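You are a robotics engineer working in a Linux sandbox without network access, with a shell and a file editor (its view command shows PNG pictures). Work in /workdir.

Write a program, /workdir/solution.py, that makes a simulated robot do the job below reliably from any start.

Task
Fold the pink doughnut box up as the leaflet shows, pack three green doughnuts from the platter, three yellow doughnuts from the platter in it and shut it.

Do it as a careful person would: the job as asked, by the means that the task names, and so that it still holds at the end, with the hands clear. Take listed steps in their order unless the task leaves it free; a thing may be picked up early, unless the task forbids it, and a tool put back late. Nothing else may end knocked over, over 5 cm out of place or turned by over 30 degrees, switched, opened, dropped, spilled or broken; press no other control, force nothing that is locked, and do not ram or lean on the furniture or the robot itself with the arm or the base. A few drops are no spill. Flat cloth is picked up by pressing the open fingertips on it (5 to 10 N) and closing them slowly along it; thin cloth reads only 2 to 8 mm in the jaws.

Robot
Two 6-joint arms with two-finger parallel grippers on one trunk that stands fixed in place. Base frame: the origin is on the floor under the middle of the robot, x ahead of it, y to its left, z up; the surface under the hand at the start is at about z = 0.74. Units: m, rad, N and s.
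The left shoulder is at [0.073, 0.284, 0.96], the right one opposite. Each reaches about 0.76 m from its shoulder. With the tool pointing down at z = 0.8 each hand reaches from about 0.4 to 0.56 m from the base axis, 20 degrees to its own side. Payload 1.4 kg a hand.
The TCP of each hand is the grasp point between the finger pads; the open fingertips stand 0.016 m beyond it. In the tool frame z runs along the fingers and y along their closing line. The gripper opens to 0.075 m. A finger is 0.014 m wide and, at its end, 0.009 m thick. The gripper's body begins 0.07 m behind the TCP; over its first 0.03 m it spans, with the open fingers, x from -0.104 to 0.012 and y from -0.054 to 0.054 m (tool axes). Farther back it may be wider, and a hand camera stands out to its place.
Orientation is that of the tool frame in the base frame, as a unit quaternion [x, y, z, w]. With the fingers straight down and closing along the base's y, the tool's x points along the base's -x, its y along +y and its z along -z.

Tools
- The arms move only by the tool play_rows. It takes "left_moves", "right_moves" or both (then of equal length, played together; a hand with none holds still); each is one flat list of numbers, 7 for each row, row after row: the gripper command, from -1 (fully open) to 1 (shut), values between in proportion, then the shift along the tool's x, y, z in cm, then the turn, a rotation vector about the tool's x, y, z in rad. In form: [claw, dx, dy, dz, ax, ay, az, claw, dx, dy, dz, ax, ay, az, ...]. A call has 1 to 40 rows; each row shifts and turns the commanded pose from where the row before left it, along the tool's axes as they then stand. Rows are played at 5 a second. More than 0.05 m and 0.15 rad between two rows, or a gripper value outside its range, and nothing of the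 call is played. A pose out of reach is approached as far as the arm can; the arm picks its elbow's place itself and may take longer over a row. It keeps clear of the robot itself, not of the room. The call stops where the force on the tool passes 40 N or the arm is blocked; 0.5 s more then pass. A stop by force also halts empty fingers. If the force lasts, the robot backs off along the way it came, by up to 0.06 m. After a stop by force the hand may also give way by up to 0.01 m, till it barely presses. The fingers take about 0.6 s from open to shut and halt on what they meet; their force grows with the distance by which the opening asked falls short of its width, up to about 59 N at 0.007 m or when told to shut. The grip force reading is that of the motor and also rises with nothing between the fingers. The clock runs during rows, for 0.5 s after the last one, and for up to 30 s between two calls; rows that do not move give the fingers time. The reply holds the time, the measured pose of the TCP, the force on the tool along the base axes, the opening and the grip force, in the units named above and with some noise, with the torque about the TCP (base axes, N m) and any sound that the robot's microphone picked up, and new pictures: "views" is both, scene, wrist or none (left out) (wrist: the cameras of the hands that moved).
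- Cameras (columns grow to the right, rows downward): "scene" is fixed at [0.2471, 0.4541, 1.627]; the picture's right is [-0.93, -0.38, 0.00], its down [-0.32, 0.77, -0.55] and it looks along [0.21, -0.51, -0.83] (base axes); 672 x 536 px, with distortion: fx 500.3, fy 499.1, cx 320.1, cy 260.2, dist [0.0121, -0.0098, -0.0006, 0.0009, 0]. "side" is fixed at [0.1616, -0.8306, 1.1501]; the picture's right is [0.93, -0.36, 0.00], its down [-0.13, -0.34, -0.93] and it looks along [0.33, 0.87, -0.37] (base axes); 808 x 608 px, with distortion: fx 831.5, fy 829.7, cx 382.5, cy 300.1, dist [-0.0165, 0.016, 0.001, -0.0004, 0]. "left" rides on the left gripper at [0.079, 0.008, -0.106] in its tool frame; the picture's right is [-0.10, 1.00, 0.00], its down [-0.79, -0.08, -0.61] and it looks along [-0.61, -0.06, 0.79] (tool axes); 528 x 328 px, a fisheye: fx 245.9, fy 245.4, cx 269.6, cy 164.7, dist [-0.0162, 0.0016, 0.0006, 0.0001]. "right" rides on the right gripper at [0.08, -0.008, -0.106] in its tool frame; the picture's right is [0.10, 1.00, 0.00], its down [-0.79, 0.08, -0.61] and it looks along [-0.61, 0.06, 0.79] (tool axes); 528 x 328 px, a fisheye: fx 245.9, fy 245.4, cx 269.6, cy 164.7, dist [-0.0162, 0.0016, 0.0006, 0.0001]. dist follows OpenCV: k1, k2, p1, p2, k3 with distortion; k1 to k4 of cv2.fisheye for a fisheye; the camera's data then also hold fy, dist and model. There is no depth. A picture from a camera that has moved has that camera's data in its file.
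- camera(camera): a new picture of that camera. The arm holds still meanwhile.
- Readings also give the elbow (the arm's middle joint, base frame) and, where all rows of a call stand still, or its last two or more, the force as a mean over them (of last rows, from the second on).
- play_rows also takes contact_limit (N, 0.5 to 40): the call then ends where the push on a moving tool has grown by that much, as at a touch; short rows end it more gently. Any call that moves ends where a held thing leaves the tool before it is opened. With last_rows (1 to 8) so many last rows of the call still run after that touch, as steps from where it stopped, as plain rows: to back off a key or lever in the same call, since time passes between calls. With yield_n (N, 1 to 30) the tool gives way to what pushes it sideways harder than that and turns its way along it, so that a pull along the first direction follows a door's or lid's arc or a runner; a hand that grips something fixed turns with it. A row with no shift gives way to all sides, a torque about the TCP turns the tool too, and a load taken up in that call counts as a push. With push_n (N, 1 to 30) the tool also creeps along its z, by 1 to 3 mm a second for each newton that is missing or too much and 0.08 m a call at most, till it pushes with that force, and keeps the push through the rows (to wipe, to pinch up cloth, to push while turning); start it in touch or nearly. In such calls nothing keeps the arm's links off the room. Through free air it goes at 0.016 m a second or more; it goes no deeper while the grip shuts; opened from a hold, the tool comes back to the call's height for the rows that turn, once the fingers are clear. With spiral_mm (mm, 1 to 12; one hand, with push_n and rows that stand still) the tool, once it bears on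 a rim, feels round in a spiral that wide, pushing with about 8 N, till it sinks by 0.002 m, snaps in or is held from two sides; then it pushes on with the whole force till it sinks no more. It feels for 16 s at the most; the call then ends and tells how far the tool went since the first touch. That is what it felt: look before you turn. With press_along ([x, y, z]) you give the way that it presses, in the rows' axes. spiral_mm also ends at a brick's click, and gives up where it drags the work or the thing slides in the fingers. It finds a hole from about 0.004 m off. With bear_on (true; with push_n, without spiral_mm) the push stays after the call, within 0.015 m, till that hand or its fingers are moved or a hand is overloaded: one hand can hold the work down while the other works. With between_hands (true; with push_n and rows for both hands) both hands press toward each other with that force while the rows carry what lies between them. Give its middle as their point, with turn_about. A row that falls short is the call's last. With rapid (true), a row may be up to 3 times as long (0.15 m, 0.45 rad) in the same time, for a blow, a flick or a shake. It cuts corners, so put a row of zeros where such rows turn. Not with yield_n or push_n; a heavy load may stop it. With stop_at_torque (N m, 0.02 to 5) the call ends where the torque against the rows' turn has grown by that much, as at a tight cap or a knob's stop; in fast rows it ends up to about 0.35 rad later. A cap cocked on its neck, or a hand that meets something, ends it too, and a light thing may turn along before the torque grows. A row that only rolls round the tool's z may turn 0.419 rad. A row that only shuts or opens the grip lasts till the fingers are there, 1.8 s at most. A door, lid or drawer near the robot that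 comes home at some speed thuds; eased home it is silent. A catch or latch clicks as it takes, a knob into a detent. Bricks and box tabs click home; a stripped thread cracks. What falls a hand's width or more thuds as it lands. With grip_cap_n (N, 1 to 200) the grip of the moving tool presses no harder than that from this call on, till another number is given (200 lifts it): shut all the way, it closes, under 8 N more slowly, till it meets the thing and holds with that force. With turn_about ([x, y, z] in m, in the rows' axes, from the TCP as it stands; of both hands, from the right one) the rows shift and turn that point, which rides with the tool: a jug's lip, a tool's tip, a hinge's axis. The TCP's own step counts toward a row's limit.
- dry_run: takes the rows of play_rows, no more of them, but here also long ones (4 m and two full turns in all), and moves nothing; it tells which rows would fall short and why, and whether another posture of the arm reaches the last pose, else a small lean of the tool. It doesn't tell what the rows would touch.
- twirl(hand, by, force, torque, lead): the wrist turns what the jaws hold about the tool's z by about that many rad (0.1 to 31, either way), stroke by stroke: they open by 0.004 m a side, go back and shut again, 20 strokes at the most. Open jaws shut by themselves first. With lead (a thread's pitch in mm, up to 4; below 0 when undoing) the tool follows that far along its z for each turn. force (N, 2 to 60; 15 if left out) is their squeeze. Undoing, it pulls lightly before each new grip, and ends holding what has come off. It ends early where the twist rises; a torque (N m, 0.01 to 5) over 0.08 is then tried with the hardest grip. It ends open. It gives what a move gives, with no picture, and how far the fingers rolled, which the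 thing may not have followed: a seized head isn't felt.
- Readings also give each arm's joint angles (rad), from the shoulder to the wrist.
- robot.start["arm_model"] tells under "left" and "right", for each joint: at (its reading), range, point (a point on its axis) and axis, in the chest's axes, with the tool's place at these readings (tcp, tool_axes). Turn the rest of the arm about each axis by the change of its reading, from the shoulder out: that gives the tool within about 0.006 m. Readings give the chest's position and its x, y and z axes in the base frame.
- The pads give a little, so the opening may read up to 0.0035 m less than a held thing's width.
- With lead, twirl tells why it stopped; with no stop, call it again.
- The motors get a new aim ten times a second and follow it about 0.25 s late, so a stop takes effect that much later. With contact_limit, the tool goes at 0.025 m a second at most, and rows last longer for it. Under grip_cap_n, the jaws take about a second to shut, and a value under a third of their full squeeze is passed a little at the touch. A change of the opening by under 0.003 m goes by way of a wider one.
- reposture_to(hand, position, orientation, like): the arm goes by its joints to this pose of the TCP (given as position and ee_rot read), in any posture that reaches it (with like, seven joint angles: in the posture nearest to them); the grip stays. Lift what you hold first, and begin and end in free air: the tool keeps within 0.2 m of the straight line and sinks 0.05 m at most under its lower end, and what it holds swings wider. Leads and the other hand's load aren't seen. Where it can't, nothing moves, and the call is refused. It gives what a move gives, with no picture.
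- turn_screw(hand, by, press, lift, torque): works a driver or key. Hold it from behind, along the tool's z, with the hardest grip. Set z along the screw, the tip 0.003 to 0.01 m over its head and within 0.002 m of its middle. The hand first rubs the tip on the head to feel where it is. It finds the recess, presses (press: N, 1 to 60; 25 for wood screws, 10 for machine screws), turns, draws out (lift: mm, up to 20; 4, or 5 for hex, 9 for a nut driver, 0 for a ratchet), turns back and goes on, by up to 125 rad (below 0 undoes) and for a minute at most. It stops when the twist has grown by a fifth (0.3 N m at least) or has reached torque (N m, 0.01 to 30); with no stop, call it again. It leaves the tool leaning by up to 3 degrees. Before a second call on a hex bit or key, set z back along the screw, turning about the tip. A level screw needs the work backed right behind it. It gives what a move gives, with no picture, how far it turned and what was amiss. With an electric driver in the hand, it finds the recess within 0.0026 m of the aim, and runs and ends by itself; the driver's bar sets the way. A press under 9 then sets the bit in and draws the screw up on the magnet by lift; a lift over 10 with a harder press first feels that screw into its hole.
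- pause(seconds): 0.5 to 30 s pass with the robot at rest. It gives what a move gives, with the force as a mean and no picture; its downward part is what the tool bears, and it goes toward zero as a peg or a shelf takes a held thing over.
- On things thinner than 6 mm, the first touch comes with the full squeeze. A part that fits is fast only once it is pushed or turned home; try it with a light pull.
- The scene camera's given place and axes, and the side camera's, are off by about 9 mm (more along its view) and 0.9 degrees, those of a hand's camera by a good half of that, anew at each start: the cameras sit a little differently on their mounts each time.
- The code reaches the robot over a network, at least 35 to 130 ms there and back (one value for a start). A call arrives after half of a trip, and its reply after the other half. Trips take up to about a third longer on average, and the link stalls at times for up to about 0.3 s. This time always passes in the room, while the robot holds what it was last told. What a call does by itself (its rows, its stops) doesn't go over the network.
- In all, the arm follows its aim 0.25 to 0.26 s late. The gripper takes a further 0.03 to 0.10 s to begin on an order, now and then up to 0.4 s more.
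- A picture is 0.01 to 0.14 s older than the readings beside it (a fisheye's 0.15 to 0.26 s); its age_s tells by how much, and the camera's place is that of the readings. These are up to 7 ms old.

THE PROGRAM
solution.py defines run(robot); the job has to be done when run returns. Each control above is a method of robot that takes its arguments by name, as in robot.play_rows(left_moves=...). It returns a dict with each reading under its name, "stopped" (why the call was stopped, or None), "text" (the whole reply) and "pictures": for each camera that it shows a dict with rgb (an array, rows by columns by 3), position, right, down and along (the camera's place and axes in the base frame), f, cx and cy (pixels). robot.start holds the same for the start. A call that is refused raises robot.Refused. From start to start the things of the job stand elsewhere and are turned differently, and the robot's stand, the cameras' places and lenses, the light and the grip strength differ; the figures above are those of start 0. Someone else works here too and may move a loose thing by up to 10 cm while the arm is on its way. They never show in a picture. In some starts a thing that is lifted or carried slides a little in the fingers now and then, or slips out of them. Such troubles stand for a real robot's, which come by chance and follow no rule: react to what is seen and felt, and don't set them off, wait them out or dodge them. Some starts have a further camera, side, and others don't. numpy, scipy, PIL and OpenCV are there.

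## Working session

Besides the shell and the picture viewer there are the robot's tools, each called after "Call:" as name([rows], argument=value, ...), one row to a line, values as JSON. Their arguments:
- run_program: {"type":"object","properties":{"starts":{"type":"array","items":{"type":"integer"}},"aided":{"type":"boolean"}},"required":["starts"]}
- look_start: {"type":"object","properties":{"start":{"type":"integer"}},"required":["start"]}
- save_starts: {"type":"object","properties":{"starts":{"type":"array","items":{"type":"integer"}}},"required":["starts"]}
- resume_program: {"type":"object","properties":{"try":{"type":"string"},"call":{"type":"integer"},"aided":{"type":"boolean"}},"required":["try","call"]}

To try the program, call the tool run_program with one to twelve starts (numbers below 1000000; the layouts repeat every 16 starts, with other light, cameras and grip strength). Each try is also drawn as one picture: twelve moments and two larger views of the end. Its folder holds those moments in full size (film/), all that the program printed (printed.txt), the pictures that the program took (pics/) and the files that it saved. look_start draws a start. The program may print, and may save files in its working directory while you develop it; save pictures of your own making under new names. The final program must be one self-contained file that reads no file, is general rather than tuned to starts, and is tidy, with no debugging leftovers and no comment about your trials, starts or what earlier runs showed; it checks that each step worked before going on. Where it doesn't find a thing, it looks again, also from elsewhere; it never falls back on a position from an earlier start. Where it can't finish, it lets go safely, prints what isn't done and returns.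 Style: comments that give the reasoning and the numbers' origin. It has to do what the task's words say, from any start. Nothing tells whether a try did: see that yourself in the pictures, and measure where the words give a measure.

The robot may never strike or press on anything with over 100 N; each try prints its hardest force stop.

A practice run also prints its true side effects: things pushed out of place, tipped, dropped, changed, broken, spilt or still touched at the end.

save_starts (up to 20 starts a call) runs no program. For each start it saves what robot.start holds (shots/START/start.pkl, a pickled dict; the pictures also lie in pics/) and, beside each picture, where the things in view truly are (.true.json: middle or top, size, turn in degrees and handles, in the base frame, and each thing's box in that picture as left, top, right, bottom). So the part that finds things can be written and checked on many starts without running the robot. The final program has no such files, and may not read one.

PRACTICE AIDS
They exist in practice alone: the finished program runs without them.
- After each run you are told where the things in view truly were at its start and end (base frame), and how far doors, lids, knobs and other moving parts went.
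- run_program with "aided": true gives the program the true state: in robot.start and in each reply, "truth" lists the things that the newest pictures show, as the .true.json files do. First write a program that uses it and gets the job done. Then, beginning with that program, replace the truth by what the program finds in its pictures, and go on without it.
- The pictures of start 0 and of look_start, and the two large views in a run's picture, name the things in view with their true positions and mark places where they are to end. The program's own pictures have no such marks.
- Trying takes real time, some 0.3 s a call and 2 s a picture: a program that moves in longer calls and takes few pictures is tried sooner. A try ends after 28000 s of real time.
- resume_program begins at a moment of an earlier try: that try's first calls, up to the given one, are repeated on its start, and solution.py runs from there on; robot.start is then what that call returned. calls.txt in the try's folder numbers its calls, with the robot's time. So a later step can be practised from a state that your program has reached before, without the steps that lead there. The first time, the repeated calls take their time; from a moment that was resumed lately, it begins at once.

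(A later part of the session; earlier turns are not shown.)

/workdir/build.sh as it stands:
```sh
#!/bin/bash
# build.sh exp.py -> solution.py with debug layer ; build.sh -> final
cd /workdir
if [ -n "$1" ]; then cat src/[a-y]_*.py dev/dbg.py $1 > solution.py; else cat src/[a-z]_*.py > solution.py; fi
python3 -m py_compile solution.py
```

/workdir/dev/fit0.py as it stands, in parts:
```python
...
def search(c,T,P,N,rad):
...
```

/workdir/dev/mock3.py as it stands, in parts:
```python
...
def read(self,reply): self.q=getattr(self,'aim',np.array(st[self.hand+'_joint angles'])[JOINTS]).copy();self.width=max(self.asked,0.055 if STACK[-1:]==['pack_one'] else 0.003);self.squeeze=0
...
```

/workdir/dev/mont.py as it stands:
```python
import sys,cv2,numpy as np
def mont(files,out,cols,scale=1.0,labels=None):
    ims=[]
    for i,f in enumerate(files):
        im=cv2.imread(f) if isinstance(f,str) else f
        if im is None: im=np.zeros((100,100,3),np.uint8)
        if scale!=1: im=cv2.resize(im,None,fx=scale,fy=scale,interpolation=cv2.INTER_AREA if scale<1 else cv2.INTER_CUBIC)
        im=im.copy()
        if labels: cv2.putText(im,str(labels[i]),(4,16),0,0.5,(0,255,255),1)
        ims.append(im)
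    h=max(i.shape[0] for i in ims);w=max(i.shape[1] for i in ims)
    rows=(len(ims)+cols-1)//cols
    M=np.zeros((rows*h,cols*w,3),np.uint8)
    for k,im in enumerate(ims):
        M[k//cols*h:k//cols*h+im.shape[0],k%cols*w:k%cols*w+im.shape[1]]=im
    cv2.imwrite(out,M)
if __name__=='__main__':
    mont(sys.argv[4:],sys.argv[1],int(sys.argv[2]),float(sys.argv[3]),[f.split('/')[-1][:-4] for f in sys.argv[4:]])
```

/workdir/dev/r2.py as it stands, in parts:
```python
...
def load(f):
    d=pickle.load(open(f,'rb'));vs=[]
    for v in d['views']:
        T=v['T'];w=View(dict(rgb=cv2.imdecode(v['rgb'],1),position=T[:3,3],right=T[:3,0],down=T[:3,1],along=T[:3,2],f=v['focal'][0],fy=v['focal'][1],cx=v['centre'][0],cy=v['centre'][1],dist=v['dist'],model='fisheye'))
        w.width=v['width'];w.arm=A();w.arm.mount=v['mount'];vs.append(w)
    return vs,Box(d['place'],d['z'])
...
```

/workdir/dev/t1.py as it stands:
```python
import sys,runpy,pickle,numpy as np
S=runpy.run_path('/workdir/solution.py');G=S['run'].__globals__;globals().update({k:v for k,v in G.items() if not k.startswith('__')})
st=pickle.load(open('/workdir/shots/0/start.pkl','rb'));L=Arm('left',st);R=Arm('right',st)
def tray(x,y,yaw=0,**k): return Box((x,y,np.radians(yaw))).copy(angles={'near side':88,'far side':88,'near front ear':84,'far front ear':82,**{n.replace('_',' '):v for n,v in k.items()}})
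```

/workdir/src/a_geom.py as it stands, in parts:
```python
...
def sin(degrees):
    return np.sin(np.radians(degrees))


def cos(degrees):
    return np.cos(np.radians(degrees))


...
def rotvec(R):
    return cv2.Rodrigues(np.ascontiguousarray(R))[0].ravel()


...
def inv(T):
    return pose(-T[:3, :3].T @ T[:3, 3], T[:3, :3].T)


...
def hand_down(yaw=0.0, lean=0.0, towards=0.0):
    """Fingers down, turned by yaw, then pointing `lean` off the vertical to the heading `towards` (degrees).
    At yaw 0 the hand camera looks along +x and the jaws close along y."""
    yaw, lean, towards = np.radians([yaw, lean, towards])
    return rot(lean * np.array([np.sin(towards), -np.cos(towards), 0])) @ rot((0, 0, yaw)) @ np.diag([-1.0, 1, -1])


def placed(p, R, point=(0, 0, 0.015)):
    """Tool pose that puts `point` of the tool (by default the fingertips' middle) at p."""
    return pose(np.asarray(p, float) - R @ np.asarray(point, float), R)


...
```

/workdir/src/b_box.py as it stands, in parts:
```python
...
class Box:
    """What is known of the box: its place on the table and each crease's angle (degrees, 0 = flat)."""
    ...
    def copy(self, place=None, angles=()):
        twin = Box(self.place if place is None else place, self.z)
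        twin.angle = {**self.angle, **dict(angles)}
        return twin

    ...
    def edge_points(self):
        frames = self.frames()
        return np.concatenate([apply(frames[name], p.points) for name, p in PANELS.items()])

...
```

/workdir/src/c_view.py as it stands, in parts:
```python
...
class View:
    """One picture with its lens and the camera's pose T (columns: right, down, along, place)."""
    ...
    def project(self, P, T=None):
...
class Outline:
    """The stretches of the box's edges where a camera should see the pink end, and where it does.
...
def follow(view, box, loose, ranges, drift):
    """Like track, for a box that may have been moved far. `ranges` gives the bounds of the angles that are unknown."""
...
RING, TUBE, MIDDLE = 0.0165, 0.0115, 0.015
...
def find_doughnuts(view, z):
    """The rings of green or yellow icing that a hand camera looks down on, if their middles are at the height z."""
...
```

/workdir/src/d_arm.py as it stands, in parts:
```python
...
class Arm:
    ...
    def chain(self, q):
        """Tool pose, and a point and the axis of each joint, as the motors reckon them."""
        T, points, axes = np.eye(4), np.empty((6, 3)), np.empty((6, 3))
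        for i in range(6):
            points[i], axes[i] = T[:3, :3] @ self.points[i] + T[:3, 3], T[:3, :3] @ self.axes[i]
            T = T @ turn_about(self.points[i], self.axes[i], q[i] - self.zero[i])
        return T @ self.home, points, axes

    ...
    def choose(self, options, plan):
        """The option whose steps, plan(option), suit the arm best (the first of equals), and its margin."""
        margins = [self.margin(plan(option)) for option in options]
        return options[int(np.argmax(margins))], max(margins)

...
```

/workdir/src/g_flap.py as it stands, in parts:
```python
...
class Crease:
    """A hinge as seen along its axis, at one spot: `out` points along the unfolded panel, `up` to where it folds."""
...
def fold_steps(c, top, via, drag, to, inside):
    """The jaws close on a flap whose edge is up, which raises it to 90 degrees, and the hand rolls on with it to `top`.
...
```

```bash
cd /workdir; for s in 224 181; do echo == $s; cut -c1-190 runs/091_start$s/log.txt; done; echo == 184; sed -n '/DONE 3/,$p' runs/091_start184/log.txt | cut -c1-190; echo == 200;  sed -n '/DONE 8/,$p' runs/091_start200/log.txt | cut -c1-190; echo == 217; cat runs/091_start217/log.txt
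```

```text
== 224
  room 0.312/0.312 0.692/0.692 misfits [0.7 0.7 0.6 0.5 0.9 0.5 0.6 0.8 0.8 0.6 0.3] z0.7389
    nuts 15 6 in true
DONE 0 prepare call 16 t72 cpu22
  16 slide  at[506,70,-59]
    look 26 0.98 ns14/17 dns=4
  19 pinch ns>14 at[505,71,-57] ns=17
  TXT 30 heard: thud
  TXT 30 stopped in row 24 (left hand): the held thing left the tool; the 
    30 fold l[-292,191,18] e[0,0,0] F[0,0,0] w0.0 box[-410,145,-2757]
    look 31 0.00 off[292,37,2559] dns=8
    look 33 0.00 off[292,37,2559] dns=8
    look 34 0.00 off[292,37,2559] dns=8
    look 35 0.15 off[533,-293,1759] dns=8
    look 36 0.17 off[507,-407,1917] dns=8
  26 fold ns>89 Failed at[405,280,0]
FAILED 1 folding the sides up Failed('the box could not be made out') 
== 181
  room 0.192/0.19 0.560/0.56 misfits [0.6 0.9 0.4 0.4 0.8 0.6 0.9 0.4 0.5 0.6 0.3] z0.7395
    nuts 15 6 in true
DONE 0 prepare call 16 t75 cpu22
  16 slide  at[392,250,-277]
  TXT 23 stopped in row 7 (left hand): the force on the tool passed its li
    23 pinch l[-128,-4,5] e[0,0,0] F[0,0,0] w62.9 box[-1,-1,0]
    look 26 0.78 dns=3
  19 pinch ns>1 at[393,250,-267]
    look 34 0.82 ns12/16 dns=4
  26 pinch ns>12 at[390,249,-269] ns=16
  TXT 38 left hand out of reach, approached as far as the arm can: row 3 (row 3: the arm would meet the robot's body; short by 0.006 m and 0.017 rad)
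    38 pinch l[-132,13,3] e[0,0,0] F[0,0,0] w69.4 box[0,1,-9]
  34 pinch ns>16 at[388,248,-266]
  TXT 43 left hand out of reach, approached as far as the arm can: row 15 (row 15: the arm would meet the robot's body; short by 0.002 m and 0.122 rad)
  41 fold ns>16 Again at[388,248,-266]
  REFUSED 43 reposture_to it found no way there; nothing moved
  TXT 44 left hand out of reach, approached as far as the arm can: row 1 (row 1: the arm would meet the robot's body; short by 0.004 m and 0.122 rad)
  43 fold ns>16 Again at[388,248,-266]
  REFUSED 44 reposture_to it found no way there; nothing moved
  TXT 45 left hand out of reach, approached as far as the arm can: row 1 (row 1: the arm would meet the robot's body; short by 0.004 m and 0.122 rad)
  44 fold ns>16 Again at[388,248,-266]
  REFUSED 45 reposture_to it found no way there; nothing moved
  TXT 46 left hand out of reach, approached as far as the arm can: row 1 (row 1: the arm would meet the robot's body; short by 0.004 m and 0.122 rad)
  45 fold ns>16 Again at[388,248,-266]
  REFUSED 46 reposture_to it found no way there; nothing moved
  TXT 47 left hand out of reach, approached as far as the arm can: row 1 (row 1: the arm would meet the robot's body; short by 0.004 m and 0.122 rad)
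  46 fold ns>16 Again at[388,248,-266]
  REFUSED 47 reposture_to it found no way there; nothing moved
  TXT 48 left hand out of reach, approached as far as the arm can: row 1 (row 1: the arm would meet the robot's body; short by 0.003 m and 0.122 rad)
  47 fold ns>16 Again at[388,248,-266]
  REFUSED 48 reposture_to it found no way there; nothing moved
  TXT 49 left hand out of reach, approached as far as the arm can: row 1 (row 1: the arm would meet the robot's body; short by 0.004 m and 0.122 rad)
  48 fold ns>16 Again at[388,248,-266]
  REFUSED 49 reposture_to it found no way there; nothing moved
  TXT 50 left hand out of reach, approached as far as the arm can: row 1 (row 1: the arm would meet the robot's body; short by 0.003 m and 0.122 rad)
  49 fold ns>16 Again at[388,248,-266]
  REFUSED 50 reposture_to it found no way there; nothing moved
  TXT 51 left hand out of reach, approached as far as the arm can: row 1 (row 1: the arm would meet the robot's body; short by 0.004 m and 0.122 rad)
  50 fold ns>16 Again at[388,248,-266]
  REFUSED 51 reposture_to it found no way there; nothing moved
  TXT 52 left hand out of reach, approached as far as the arm can: row 1 (row 1: the arm would meet the robot's body; short by 0.004 m and 0.122 rad)
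  51 fold ns>16 Again at[388,248,-266]
  REFUSED 52 reposture_to it found no way there; nothing moved
  TXT 53 left hand out of reach, approached as far as the arm can: row 1 (row 1: the arm would meet the robot's body; short by 0.004 m and 0.122 rad)
  52 fold ns>16 Again at[388,248,-266]
  REFUSED 53 reposture_to it found no way there; nothing moved
  TXT 54 left hand out of reach, approached as far as the arm can: row 1 (row 1: the arm would meet the robot's body; short by 0.004 m and 0.122 rad)
  53 fold ns>16 Again at[388,248,-266]
  REFUSED 54 reposture_to it found no way there; nothing moved
  TXT 55 left hand out of reach, approached as far as the arm can: row 1 (row 1: the arm would meet the robot's body; short by 0.003 m and 0.122 rad)
  54 fold ns>16 Again at[388,248,-266]
  REFUSED 55 reposture_to it found no way there; nothing moved
  TXT 56 left hand out of reach, approached as far as the arm can: row 1 (row 1: the arm would meet the robot's body; short by 0.003 m and 0.122 rad)
  55 fold ns>16 Again at[388,248,-266]
  REFUSED 56 reposture_to it found no way there; nothing moved
  TXT 57 left hand out of reach, approached as far as the arm can: row 1 (row 1: the arm would meet the robot's body; short by 0.003 m and 0.122 rad)
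  56 fold ns>16 Again at[388,248,-266]
  REFUSED 57 reposture_to it found no way there; nothing moved
  TXT 58 left hand out of reach, approached as far as the arm can: row 1 (row 1: the arm would meet the robot's body; short by 0.004 m and 0.122 rad)
  57 fold ns>16 Again at[388,248,-266]
  REFUSED 58 reposture_to it found no way there; nothing moved
  TXT 59 left hand out of reach, approached as far as the arm can: row 1 (row 1: the arm would meet the robot's body; short by 0.004 m and 0.122 rad)
  58 fold ns>16 Again at[388,248,-266]
  REFUSED 59 reposture_to it found no way there; nothing moved
  TXT 60 left hand out of reach, approached as far as the arm can: row 1 (row 1: the arm would meet the robot's body; short by 0.003 m and 0.122 rad)
  59 fold ns>16 Again at[388,248,-266]
  REFUSED 60 reposture_to it found no way there; nothing moved
  TXT 61 left hand out of reach, approached as far as the arm can: row 1 (row 1: the arm would meet the robot's body; short by 0.003 m and 0.122 rad)
  60 fold ns>16 Again at[388,248,-266]
  REFUSED 61 reposture_to it found no way there; nothing moved
  TXT 62 left hand out of reach, approached as far as the arm can: row 1 (row 1: the arm would meet the robot's body; short by 0.003 m and 0.122 rad)
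  61 fold ns>16 Again at[388,248,-266]
FAILED 1 folding the sides up Failed('the near side does not stand') 
== 184
DONE 3 lift_front call 92 t374 cpu83
    look 96 0.91 fw29/21
  92 carry  at[313,228,-5] fs=83 fs=89 ffe=81 fw=21
  TXT 111 heard: click, click
  108 latch  at[312,229,5]
    look 114 0.94 fw93/90 nfe83/90
  96 roll  at[316,216,-8] wt=82 iw=97 fw=90 nfe=90 ffe=90
DONE 4 roll_front call 114 t448 cpu96
    look 115 0.45
    look 117 0.46
    look 119 0.49
    look 121 0.49
    look 123 0.42
  114 carry  Failed at[319,219,-2]
FAILED 5 turning the back ears in Failed('the box could not be moved to where it is worked on') 
== 200
DONE 8 pack call 276 t1128 cpu246
  276 shut  at[369,194,-36]
    look 295 0.85 lid84/92 lf75/88
    look 296 0.86 off[-7,14,-20] lid81/92 lf75/88
  295 shut  at[366,200,-57]
    look 312 0.76 lid86/94 lf75/86
    look 313 0.85 off[-7,12,-17] lid83/94 lf75/86
  312 shut  at[368,206,-54]
    look 329 0.89 lid86/94 lf75/86
    look 330 0.85 off[-7,13,-18] lid83/94 lf75/86
  329 shut  at[369,213,-55]
    look 346 0.87 lid85/93 lf75/87
FAILED 9 shutting the lid Failed('the lid does not stay shut') 
== 217
  room 0.192/0.192 0.568/0.568 misfits [0.5 0.8 0.9 0.7 1.  0.7 0.7 0.8 0.9 0.7] z0.7413
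    nuts 15 5 in true
    nuts 16 5 in true
    nuts 17 5 in true
    nuts 18 5 in true
    nuts 20 5 in true
    nuts 21 5 in true
    nuts 22 5 in true
FAILED 0 finding the box and the doughnuts Failed('not all doughnuts were found') 
```

```bash
cd /workdir; cat > /tmp/v5.py <<'E'
import sys,pickle,cv2,numpy as np,glob,re,os
sys.path.insert(0,'dev')
from mont import mont
exec(''.join(open(f).read() for f in sorted(glob.glob('src/[a-y]_*.py'))))
ims=[];ls=[]
for f in sorted(glob.glob(sys.argv[1]))[:6]:
    d=pickle.load(open(f,'rb'));rgb=cv2.imdecode(d['pic']['rgb'],1)
    v=View(dict(d['pic'],rgb=rgb));v.T=d['T'];im=rgb[...,::-1].copy()
    for n in find_doughnuts(v,d['z']+MIDDLE):
        print(f[-7:-4],n.colour,n.place[:2].round(3),round(n.match,2));cv2.circle(im,tuple(int(x) for x in v.project(n.place)),5,(0,0,255),2)
    ims.append(im);ls.append(f[5:])
mont(ims,'/tmp/m.png',3,1.0,ls)
E
python3 /tmp/v5.py 'runs/091_start217/nuts*' | head -20
```

```text
015 green [ 0.428 -0.202] 0.92
015 green [ 0.28  -0.159] 0.91
015 green [ 0.333 -0.255] 0.9
015 yellow [ 0.407 -0.276] 0.98
015 yellow [ 0.355 -0.182] 0.65
016 green [ 0.28  -0.157] 0.95
016 yellow [ 0.355 -0.177] 0.9
018 green [ 0.43  -0.204] 0.94
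018 green [ 0.281 -0.161] 0.92
018 green [ 0.334 -0.257] 0.92
018 yellow [ 0.407 -0.279] 0.85
018 yellow [ 0.355 -0.186] 0.77
021 green [ 0.274 -0.161] 0.96
021 yellow [ 0.351 -0.177] 0.76
```

View /tmp/m.png

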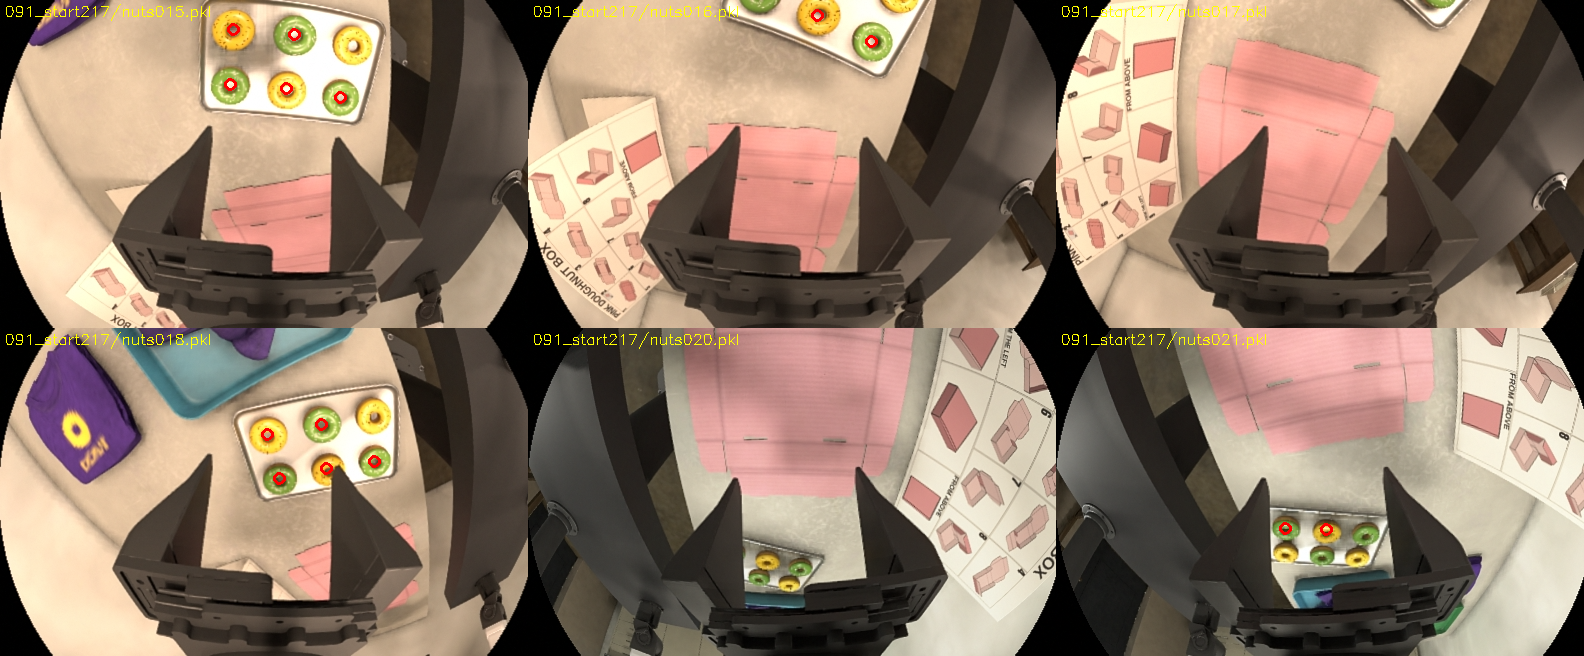

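```bash
cd /workdir; cat > /tmp/v6.py <<'E'
import sys,pickle,cv2,numpy as np,glob,re,os
exec(''.join(open(f).read() for f in sorted(glob.glob('src/[a-y]_*.py'))))
np.set_printoptions(precision=3,suppress=True,linewidth=170)
d=pickle.load(open('runs/091_start217/nuts015.pkl','rb'));rgb=cv2.imdecode(d['pic']['rgb'],1)
v=View(dict(d['pic'],rgb=rgb));v.T=d['T']
shares = v.smooth[v.light > v.dark][::7];shares = shares / shares.sum(1, keepdims=True)
w=np.median(shares[np.ptp(shares, axis=1) < np.percentile(np.ptp(shares, axis=1), 20) + 0.03], axis=0);print(w, rgb[150,100],rgb[60,320])
t=np.arange(0,360,45)
for c,p,k in d['truth']:
    ring=p+(-0.008,-0.001,0.008)+0.018*np.c_[cos(t),sin(t),0*t];uv=v.project(ring).astype(int);px=v.smooth[uv[:,1],uv[:,0]];s=px/w;s/=s.sum(1,keepdims=True)
    print(c,p,np.median(px,0),'g-r',np.sort(s[:,1]-s[:,0]),'g-b',np.median(s[:,1]-s[:,2]).round(2))
E
python3 /tmp/v6.py; ls shots | wc -l; ls -d runs/*/nuts01[3-7].pkl | wc -l
```

```text
[0.386 0.334 0.28 ] [233 200 163] [254 255 254]
g [ 0.341 -0.255  0.755] [183.401 207.015 102.921] g-r [0.058 0.064 0.074 0.082 0.095 0.096 0.109 0.11 ] g-b 0.16
g [ 0.288 -0.158  0.755] [210.128 225.87  124.035] g-r [0.056 0.059 0.061 0.076 0.086 0.089 0.094 0.108] g-b 0.14
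g [ 0.437 -0.201  0.755] [171.225 197.632  87.761] g-r [0.066 0.068 0.075 0.1   0.11  0.111 0.112 0.133] g-b 0.2
y [ 0.266 -0.233  0.755] [254.681 252.198 120.2  ] g-r [0.026 0.041 0.043 0.05  0.052 0.053 0.053 0.054] g-b 0.18
y [ 0.416 -0.276  0.755] [252.728 209.191  57.074] g-r [-0.048 -0.042 -0.033 -0.026 -0.019 -0.011 -0.011  0.034] g-b 0.29
y [ 0.363 -0.18   0.755] [254.481 237.213 116.518] g-r [-0.008  0.001  0.025  0.033  0.04   0.046  0.047  0.05 ] g-b 0.17
16
102
```

```bash
cd /workdir; for f in runs/08[0-9]_*/log.txt runs/09*/log.txt; do awk -v f=$(basename $(dirname $f)) '/TXT.*left hand.*left the tool/{t=$0; getline; u=$0; getline; v=$0; if (u !~ /no card/) print f, substr(t,1,34), "|", substr(u,1,70), "|", substr(v,1,50)}' $f; done | cut -c1-190; sed -n '26,32p' runs/091_start224/calls.txt; sed -n '/DONE 0/,/DONE 1/p' runs/091_start240/log.txt; grep -n "slip\|slid" runs/091_start224/printed.txt
```

```text
081_start110   TXT 54 stopped in row 4 (left ha |   51 fold fs>88 at[410,277,-5] fs=89 fbe=-18 ffe=-18 | DONE 1 fold_sides call 58 t213 cpu49
085_start125   TXT 149 stopped in row 6 (left h |     149 fold l[94,221,22] e[0,0,0] F[0,0,0] w0.0 box[-36,-5,39] |     look 150 0.42 off[34,-1,4] fw80/17 dfw=6
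086_start128   TXT 167 stopped in row 12 (left  |     167 fold l[-200,227,21] e[0,0,0] F[0,0,0] w0.0 box[-69,3,29] nw=25 |     look 168 0.72 off[5,5,-16] dnw=8
090_start164   TXT 190 stopped in row 8 (left h |     nuts 192 6 in true |   182 pack_one  at[371,153,6]
090_start173   TXT 147 stopped in row 4 (left h |   144 fold fw>87 at[376,249,-1] fw=87 |     look 159 0.63 lf15/20 dlf=3
091_start184   TXT 47 stopped in row 4 (left ha |   TXT 48 stopped in row 12 (left hand): the held thing left the tool;  |     50 no card sq46 l[107,1,26] e[-4,1,-12] F[0,0,
091_start202   TXT 62 stopped in row 4 (left ha |   59 fold fs>89 at[413,280,14] fs=89 ffe=-17 fbe=-17 | DONE 1 fold_sides call 66 t257 cpu57
091_start224   TXT 30 stopped in row 24 (left h |     30 fold l[-292,191,18] e[0,0,0] F[0,0,0] w0.0 box[-410,145,-2757] |     look 31 0.00 off[292,37,2559] dns=8
26 105.4 s play_rows
27 117.8 s play_rows
28 120.6 s play_rows
29 124.3 s play_rows
30 129.9 s play_rows
31 134.9 s play_rows
32 139.6 s reposture_to
DONE 0 prepare call 16 t72 cpu22
  16 slide  at[508,66,-53]
  19 slide  at[506,79,-60]
    look 29 0.77 ns12/16 dns=4
  22 pinch ns>12 at[512,81,-55] ns=16
    look 36 0.67 dns=4
  29 pinch ns>18 at[513,81,-53] ns=18
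    look 42 0.89 off[6,5,-12]
  36 fold ns>90 at[394,280,-6] ns=89 nfe=-17 nbe=-18
    look 43 0.91 off[7,4,1]
    look 49 0.96 off[6,1,-4] dfs=3
  42 pinch fs>11 at[394,276,1] fs=10
    look 50 0.78 off[8,3,-3]
    look 56 0.92 off[9,3,-9] fs9/16 dfs=6
    look 57 0.93 off[11,2,-5] dfs=2
  49 pinch fs>18 at[389,277,-16] fs=16
    look 58 0.86 off[7,2,-9]
    look 63 0.92 off[6,3,2]
  57 fold fs>89 at[436,282,8] fs=89 fbe=-19 ffe=-19
DONE 1 fold_sides call 63 t262 cpu54
```

View /workdir/runs/091_start224/film.png

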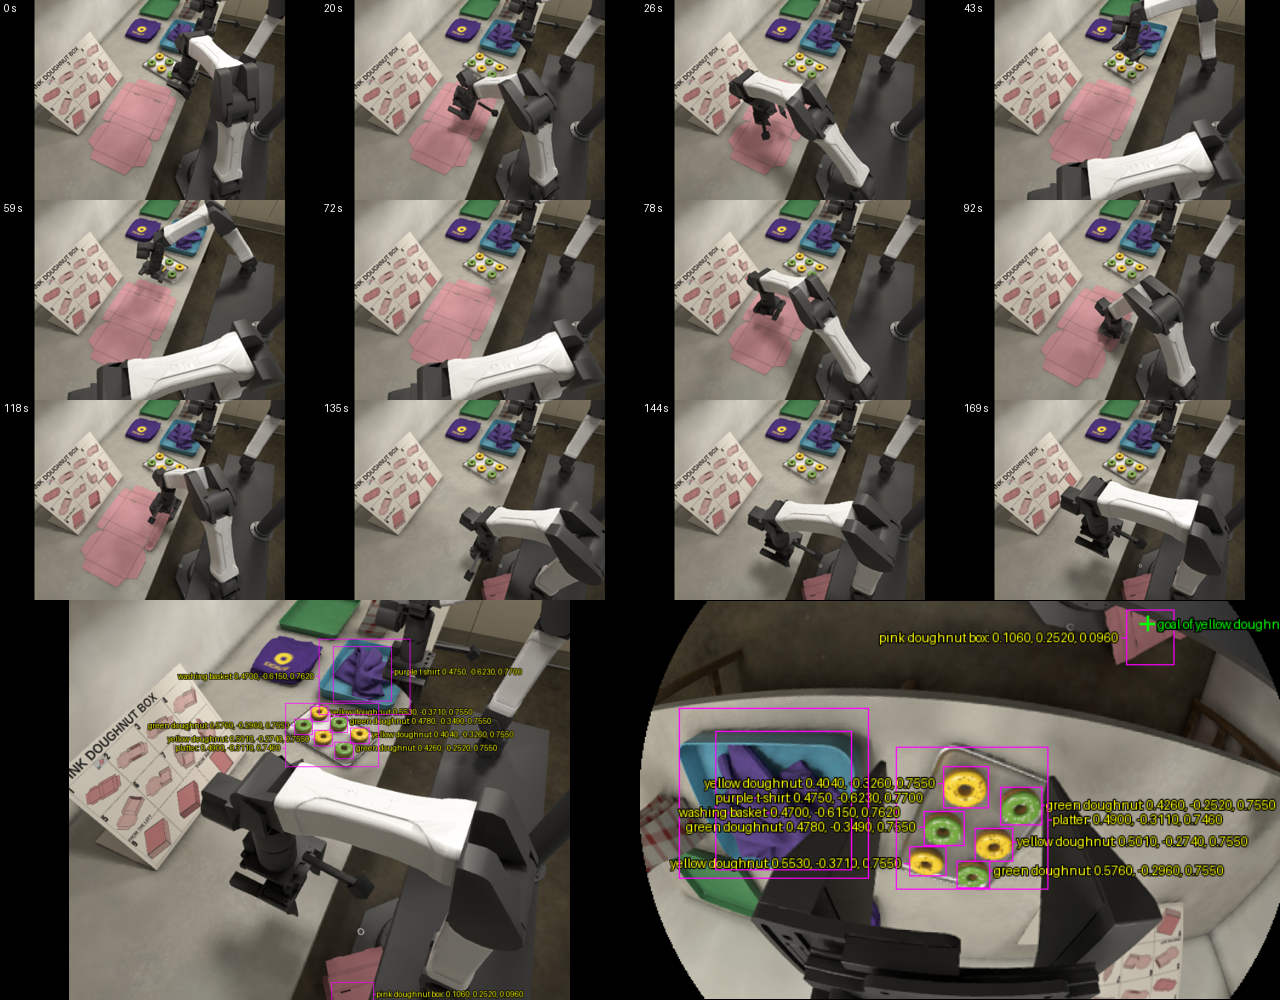

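```bash
cd /workdir; ls dev exp | tr '\n' ' '; cat > dev/lk.py <<'E'
"""overlay of the model on saved look pictures: lk.py file..."""
import sys,pickle,cv2,numpy as np,glob
sys.path.insert(0,'dev')
from mont import mont
exec(''.join(open(f).read() for f in sorted(glob.glob('src/[a-y]_*.py'))))
np.set_printoptions(precision=3,suppress=True,linewidth=170)
def load(f):
    d=pickle.load(open(f,'rb'));rgb=cv2.imdecode(d['pic']['rgb'],1);v=View(dict(d['pic'],rgb=rgb));v.T=d['T']
    b=Box(d['place'],d['z']);b.angle=dict(d['angle']);return d,v,b
def draw(v,b):
    im=cv2.resize(v.rgb[...,::-1].copy(),None,fx=1.5,fy=1.5);o=Outline(v,v.T,b,3)
    for u in v.project(b.edge_points()): cv2.circle(im,tuple(int(x*1.5+.25) for x in u),1,(255,128,0),-1)
    for u in o.uv: cv2.circle(im,tuple(int(x*1.5+.25) for x in u),1,(0,255,0),-1)
    return im
if __name__=='__main__':
    ims=[]
    for f in sys.argv[1:]:
        d,v,b=load(f);n,sh,db=follow(v,b,d['loose'],d['ranges'],d['drift']);print(f,round(sh,2),n.place,d['truth'].get('box'),d['bias'],{k:(round(n.angle[k]),d['truth'].get(k)) for k in {**d['loose'],**d['ranges']}},db.get('lid'))
        ims.append(draw(v,n))
    mont(ims,'/tmp/m.png',2,1.0,[f[5:] for f in sys.argv[1:]])
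E
python3 dev/lk.py runs/091_start184/look11{5,6}.pkl runs/091_start200/look29{5,6}.pkl runs/091_start202/$(ls runs/091_start202 | grep ^look | tail -1) runs/091_start240/$(ls runs/091_start240 | grep ^look | tail -1)
```

```text
dev: __pycache__ calp.pkl cam.py d1.py dbg.py e1.py e2.py e3.py ev.py f2.txt feas.py feas2.py fing.py fit0.py fit1.py fit2.py fit3.py har.py lay.py ld.py lib.py m.py mock.py mock2.py mock3.py mont.py n1.py orth2.py ortho.py pin.py r1.py r2.py src_old sub.py t1.py t2.py t3.py t4.py t5.py t6.py z.py  exp: cal.py common.py common8.py e1.py e10.py e2.py e3.py e4.py e5.py e6.py e7.py e8.py e9.py old_common.py x.py y.py runs/091_start184/look115.pkl 0.45 [ 0.317  0.222 -0.014] [ 0.323  0.224 -0.017] [-0.006 -0.003 -0.004] {'far back ear': (-20, -20.3), 'near back ear': (-13, None)} None
runs/091_start184/look116.pkl 0.88 [ 0.319  0.219 -0.002] [ 0.323  0.224 -0.017] [-0.006 -0.003 -0.004] {'far back ear': (-21, None), 'near back ear': (-11, None)} None
runs/091_start200/look295.pkl 0.85 [ 0.376  0.191 -0.035] [ 0.381  0.19  -0.035] [-0.007 -0.004 -0.002] {'back wall': (94, None), 'lid': (84, 92.1), 'lid flap': (75, 88.2), 'far wing': (87, None), 'far back ear': (88, None), 'near wing': (90, 87.8), 'near back ear': (89, None)} 0.8678495906370159
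runs/091_start200/look296.pkl 0.86 [ 0.366  0.2   -0.057] [ 0.381  0.19  -0.035] [-0.007 -0.004 -0.002] {'back wall': (97, None), 'lid': (81, 92.1), 'lid flap': (75, 88.2), 'far wing': (88, None), 'far back ear': (84, None), 'near wing': (90, None), 'near back ear': (83, None)} 1.9643617188319848
runs/091_start202/look286.pkl 0.83 [ 0.369  0.138 -0.013] [ 0.377  0.138 -0.017] [-0.006  0.003  0.017] {'back wall': (86, None), 'lid': (91, 92.0), 'lid flap': (73, 88.3), 'far wing': (86, None), 'far back ear': (79, None), 'near wing': (87, 87.9), 'near back ear': (80, None)} 0.9601441378792143
runs/091_start240/look296.pkl 0.8 [0.424 0.074 0.   ] [0.417 0.081 0.017] [ 0.007 -0.008 -0.012] {'back wall': (84, 87.4), 'lid': (93, 92.2), 'lid flap': (71, 87.4), 'far wing': (86, None), 'far back ear': (78, None), 'near wing': (88, 87.8), 'near back ear': (78, None)} 0.9630736860408109
```

View /tmp/m.png

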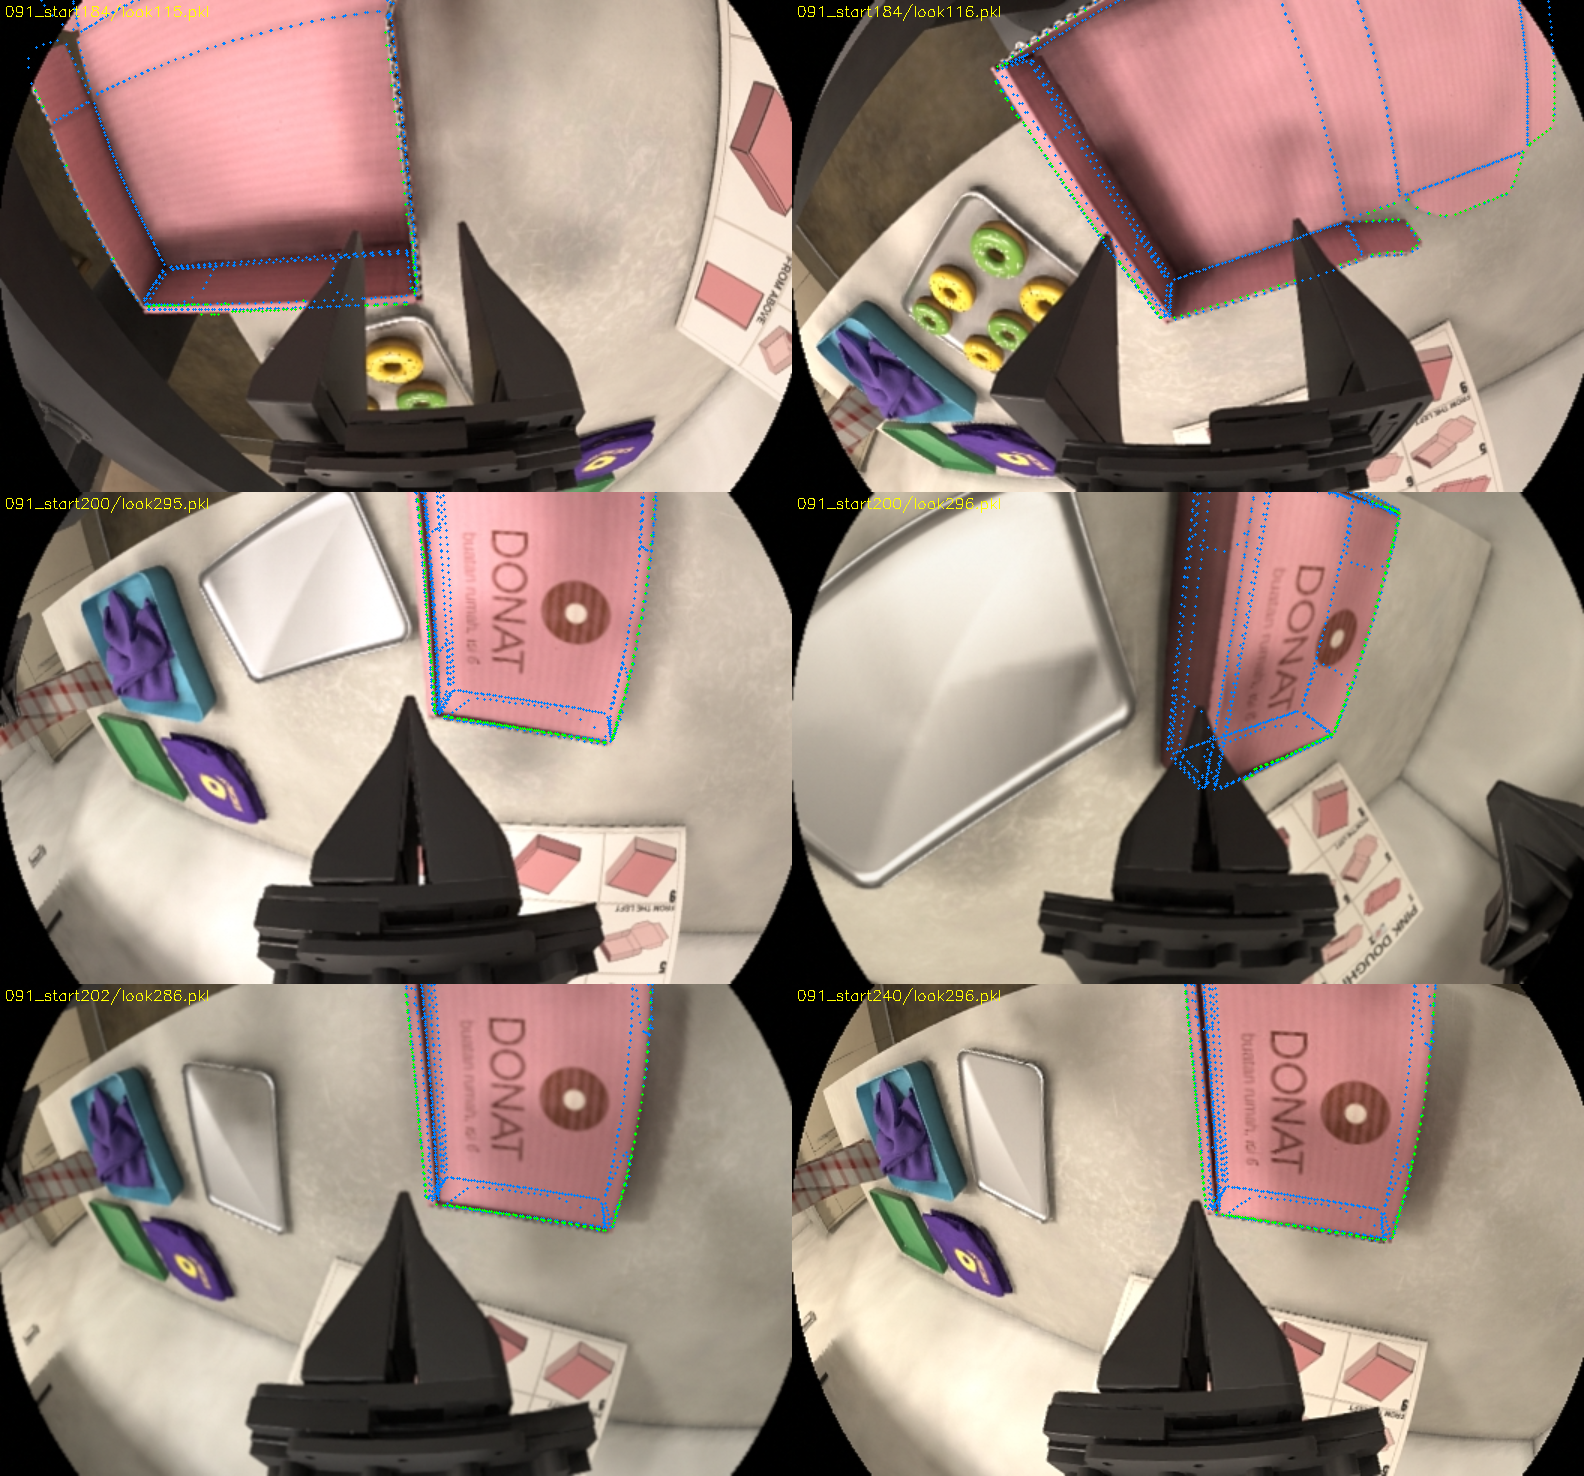

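```bash
cd /workdir; cat > exp/z.py <<'E'
def run(robot):
    a=Arm('left',robot.start);A=a.chain(a.q)[0];first=True
    def row(A,B):
        c=inv(A)@B;return [0.0,*(100*c[:3,3]),*rotvec(c[:3,:3])]
    for y in (0.1,0.2,0.3,0.4):
        for z in (0.745,0.85):
            o=f'y{y} z{z}:'
            for yaw,lean,to in ((0,0,0),(90,0,0),(-90,0,0),(90,15,0),(90,15,180),(-90,15,0),(90,12,90),(90,12,-90),(90,40,180)):
                R=hand_down(yaw,lean,to);xs=np.arange(0.33,0.14,-0.005)
                Ts=[A]+[placed((x,y,z),R) for x in xs]
                r=robot.dry_run(left_moves=[float(v) for i in range(len(xs)) for v in row(Ts[i],Ts[i+1])])
                m=re.search(r'row (\d+)',r['text'])
                if first: print(r['text'][:600]);first=False
                o+=f' ({yaw},{lean},{to})'+(f"{xs[int(m.group(1))-1]*1e3:.0f}{'b' if 'body' in r['text'] else 'j'}" if m else 'ok')
            print(o)
E
./build.sh exp/z.py; cat > /tmp/s.py <<'E'
import sys;sys.path.insert(0,'dev')
exec(open('dev/t1.py').read())
def best(name,top,y,yaw):
    for x in np.arange(0.5,0.24,-0.01):
        b=Box((x,y,np.radians(yaw))).copy(angles={name:40})
        def plan(s): return fold_steps(Crease(b,name,0,s),top,np.eye(4),0,np.eye(4),0.08)[1][-1:]
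        if L.choose((1,-1),plan)[1]>0.05: return round(x,2)
for name,top,ys in (('near side',152,(0.2,0.28,0.36,0.44,0.52)),('near wing',145,(0.0,0.08,0.17,0.25,0.33))):
  for yaw in (-30,-15,0,15,30): print(name,yaw,[best(name,top,y,yaw) for y in ys])
E
python3 /tmp/s.py | sed 's/np.float64//g'
```

```text
near side -30 [(0.31), (0.35), (0.37), (0.39), (0.34)]
near side -15 [(0.31), (0.33), (0.35), (0.35), (0.34)]
near side 0 [(0.32), (0.33), (0.33), (0.32), (0.3)]
near side 15 [(0.35), (0.34), (0.32), (0.3), (0.27)]
near side 30 [(0.38), (0.36), (0.33), (0.29), None]
near wing -30 [None, (0.28), (0.31), (0.28), (0.27)]
near wing -15 [(0.3), (0.32), (0.33), (0.33), (0.27)]
near wing 0 [(0.37), (0.37), (0.37), (0.35), (0.33)]
near wing 15 [(0.44), (0.44), (0.41), (0.39), (0.36)]
near wing 30 [(0.5), (0.5), (0.49), (0.44), (0.4)]
```

Call:
run_program(starts=[181], aided=true)

```text
start 181: the program ran to its end; ended at 7 s after 72 calls; force stops 0; side effects: none; picture: runs/092_start181/film.png
truly, at the start (base frame, m): pink doughnut box middle [0.394, 0.25, 0.741], turned -16.0 degrees; green doughnut middle [0.322, -0.103, 0.755], turned -179.0 degrees; pink doughnut box inside top [0.395, 0.252, 0.743], turned -16.0 degrees; green doughnut middle [0.429, -0.077, 0.755], turned -32.0 degrees; green doughnut middle [0.347, -0.21, 0.755], turned -108.0 degrees; yellow doughnut middle [0.388, -0.143, 0.755], turned 110.0 degrees; yellow doughnut middle [0.281, -0.169, 0.755], turned -37.0 degrees; yellow doughnut middle [0.363, -0.036, 0.755], turned 39.0 degrees; platter middle [0.355, -0.123, 0.746], turned 148.0 degrees; pink doughnut box wall top middle [0.357, 0.121, 0.741], turned to -0.0 degrees (shut 90.0, open 0.0); pink doughnut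 box inner wall middle [0.349, 0.095, 0.741], turned to -0.0 degrees (shut 90.0, open 0.0); pink doughnut box front wall middle [0.365, 0.148, 0.741], turned to -0.0 degrees (shut 90.0, open 0.0); pink doughnut box left front ear middle [0.236, 0.184, 0.741], turned to -0.0 degrees (shut 90.0, open 0.0); pink doughnut box left side middle [0.266, 0.287, 0.741], turned to 0.0 degrees (shut 90.0, open 0.0); pink doughnut box right front ear middle [0.493, 0.11, 0.741], turned to -0.0 degrees (shut 90.0, open 0.0); pink doughnut box right side middle [0.523, 0.213, 0.741], turned to 0.0 degrees (shut 90.0, open 0.0)
truly, at the end (base frame, m): pink doughnut box middle [0.394, 0.25, 0.741], turned -16.0 degrees; green doughnut middle [0.322, -0.103, 0.755], turned -179.0 degrees; pink doughnut box inside top [0.395, 0.252, 0.743], turned -16.0 degrees; green doughnut middle [0.429, -0.077, 0.755], turned -32.0 degrees; green doughnut middle [0.347, -0.21, 0.755], turned -108.0 degrees; yellow doughnut middle [0.388, -0.143, 0.755], turned 110.0 degrees; yellow doughnut middle [0.281, -0.169, 0.755], turned -37.0 degrees; yellow doughnut middle [0.363, -0.036, 0.755], turned 39.0 degrees; platter middle [0.355, -0.123, 0.746], turned 148.0 degrees; pink doughnut box wall top middle [0.357, 0.121, 0.741], turned to -0.0 degrees (shut 90.0, open 0.0); pink doughnut box inner wall middle [0.349, 0.095, 0.741], turned to -0.0 degrees (shut 90.0, open 0.0); pink doughnut box front wall middle [0.365, 0.148, 0.741], turned to -0.0 degrees (shut 90.0, open 0.0); pink doughnut box left front ear middle [0.236, 0.184, 0.741], turned to -0.0 degrees (shut 90.0, open 0.0); pink doughnut box left side middle [0.266, 0.287, 0.741], turned to 0.0 degrees (shut 90.0, open 0.0); pink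 doughnut box right front ear middle [0.493, 0.11, 0.741], turned to -0.0 degrees (shut 90.0, open 0.0); pink doughnut box right side middle [0.523, 0.213, 0.741], turned to 0.0 degrees (shut 90.0, open 0.0)
truly, parts that move: pink doughnut box wall top turns from 90 (shut) to 0 (open) degrees: -0 at the start, -0 to -0 on the way, -0 at the end; pink doughnut box inner wall turns from 90 (shut) to 0 (open) degrees: -0 at the start, -0 to -0 on the way, -0 at the end; pink doughnut box front wall turns from 90 (shut) to 0 (open) degrees: -0 at the start, -0 to -0 on the way, -0 at the end; pink doughnut box left front ear turns from 90 (shut) to 0 (open) degrees: -0 at the start, -0 to -0 on the way, -0 at the end; pink doughnut box left side turns from 90 (shut) to 0 (open) degrees: 0 at the start, 0 to 0 on the way, 0 at the end; pink doughnut box right front ear turns from 90 (shut) to 0 (open) degrees: -0 at the start, -0 to -0 on the way, -0 at the end; pink doughnut box right side turns from 90 (shut) to 0 (open) degrees: 0 at the start, 0 to 0 on the way, 0 at the end
left hand would fall short: row 33, 34, 35, 36, 37, 38 (row 33: the arm would meet the robot's body; short by 0.006 m and 0.0 rad; no clear posture reaches the last pose from here)
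y0.1 z0.745: (0,0,0)170b (90,0,0)330j (-90,0,0)225b (90,15,0)330j (90,15,180)285j (-90,15,0)240b (90,12,90)330j (90,12,-90)280j (90,40,180)180b
y0.1 z0.85: (0,0,0)165b (90,0,0)325j (-90,0,0)205b (90,15,0)330j (90,15,180)285j (-90,15,0)210b (90,12,90)330j (90,12,-90)280j (90,40,180)330j
y0.2 z0.745: (0,0,0)185b (90,0,0)225b (-90,0,0)225b (90,15,0)240b (90,15,180)205b (-90,15,0)240b (90,12,90)230j (90,12,-90)225b (90,40,180)180b
y0.2 z0.85: (0,0,0)165b (90,0,0)205b (-90,0,0)205b (90,15,0)210b (90,15,180)195b (-90,15,0)210b (90,12,90)230j (90,12,-90)205b (90,40,180)330j
y0.3 z0.745: (0,0,0)200b (90,0,0)225b (-90,0,0)225b (90,15,0)240b (90,15,180)205b (-90,15,0)240b (90,12,90)225b (90,12,-90)225b (90,40,180)180b
y0.3 z0.85: (0,0,0)220b (90,0,0)205b (-90,0,0)205b (90,15,0)210b (90,15,180)195b (-90,15,0)210b (90,12,90)205b (90,12,-90)205b (90,40,180)330j
y0.4 z0.745: (0,0,0)170b (90,0,0)225b (-90,0,0)225b (90,15,0)240b (90,15,180)205b (-90,15,0)240b (90,12,90)225b (90,12,-90)225b (90,40,180)180b
y0.4 z0.85: (0,0,0)165b (90,0,0)205b (-90,0,0)205b (90,15,0)210b (90,15,180)195b (-90,15,0)210b (90,12,90)205b (90,12,-90)205b (90,40,180)330j
```

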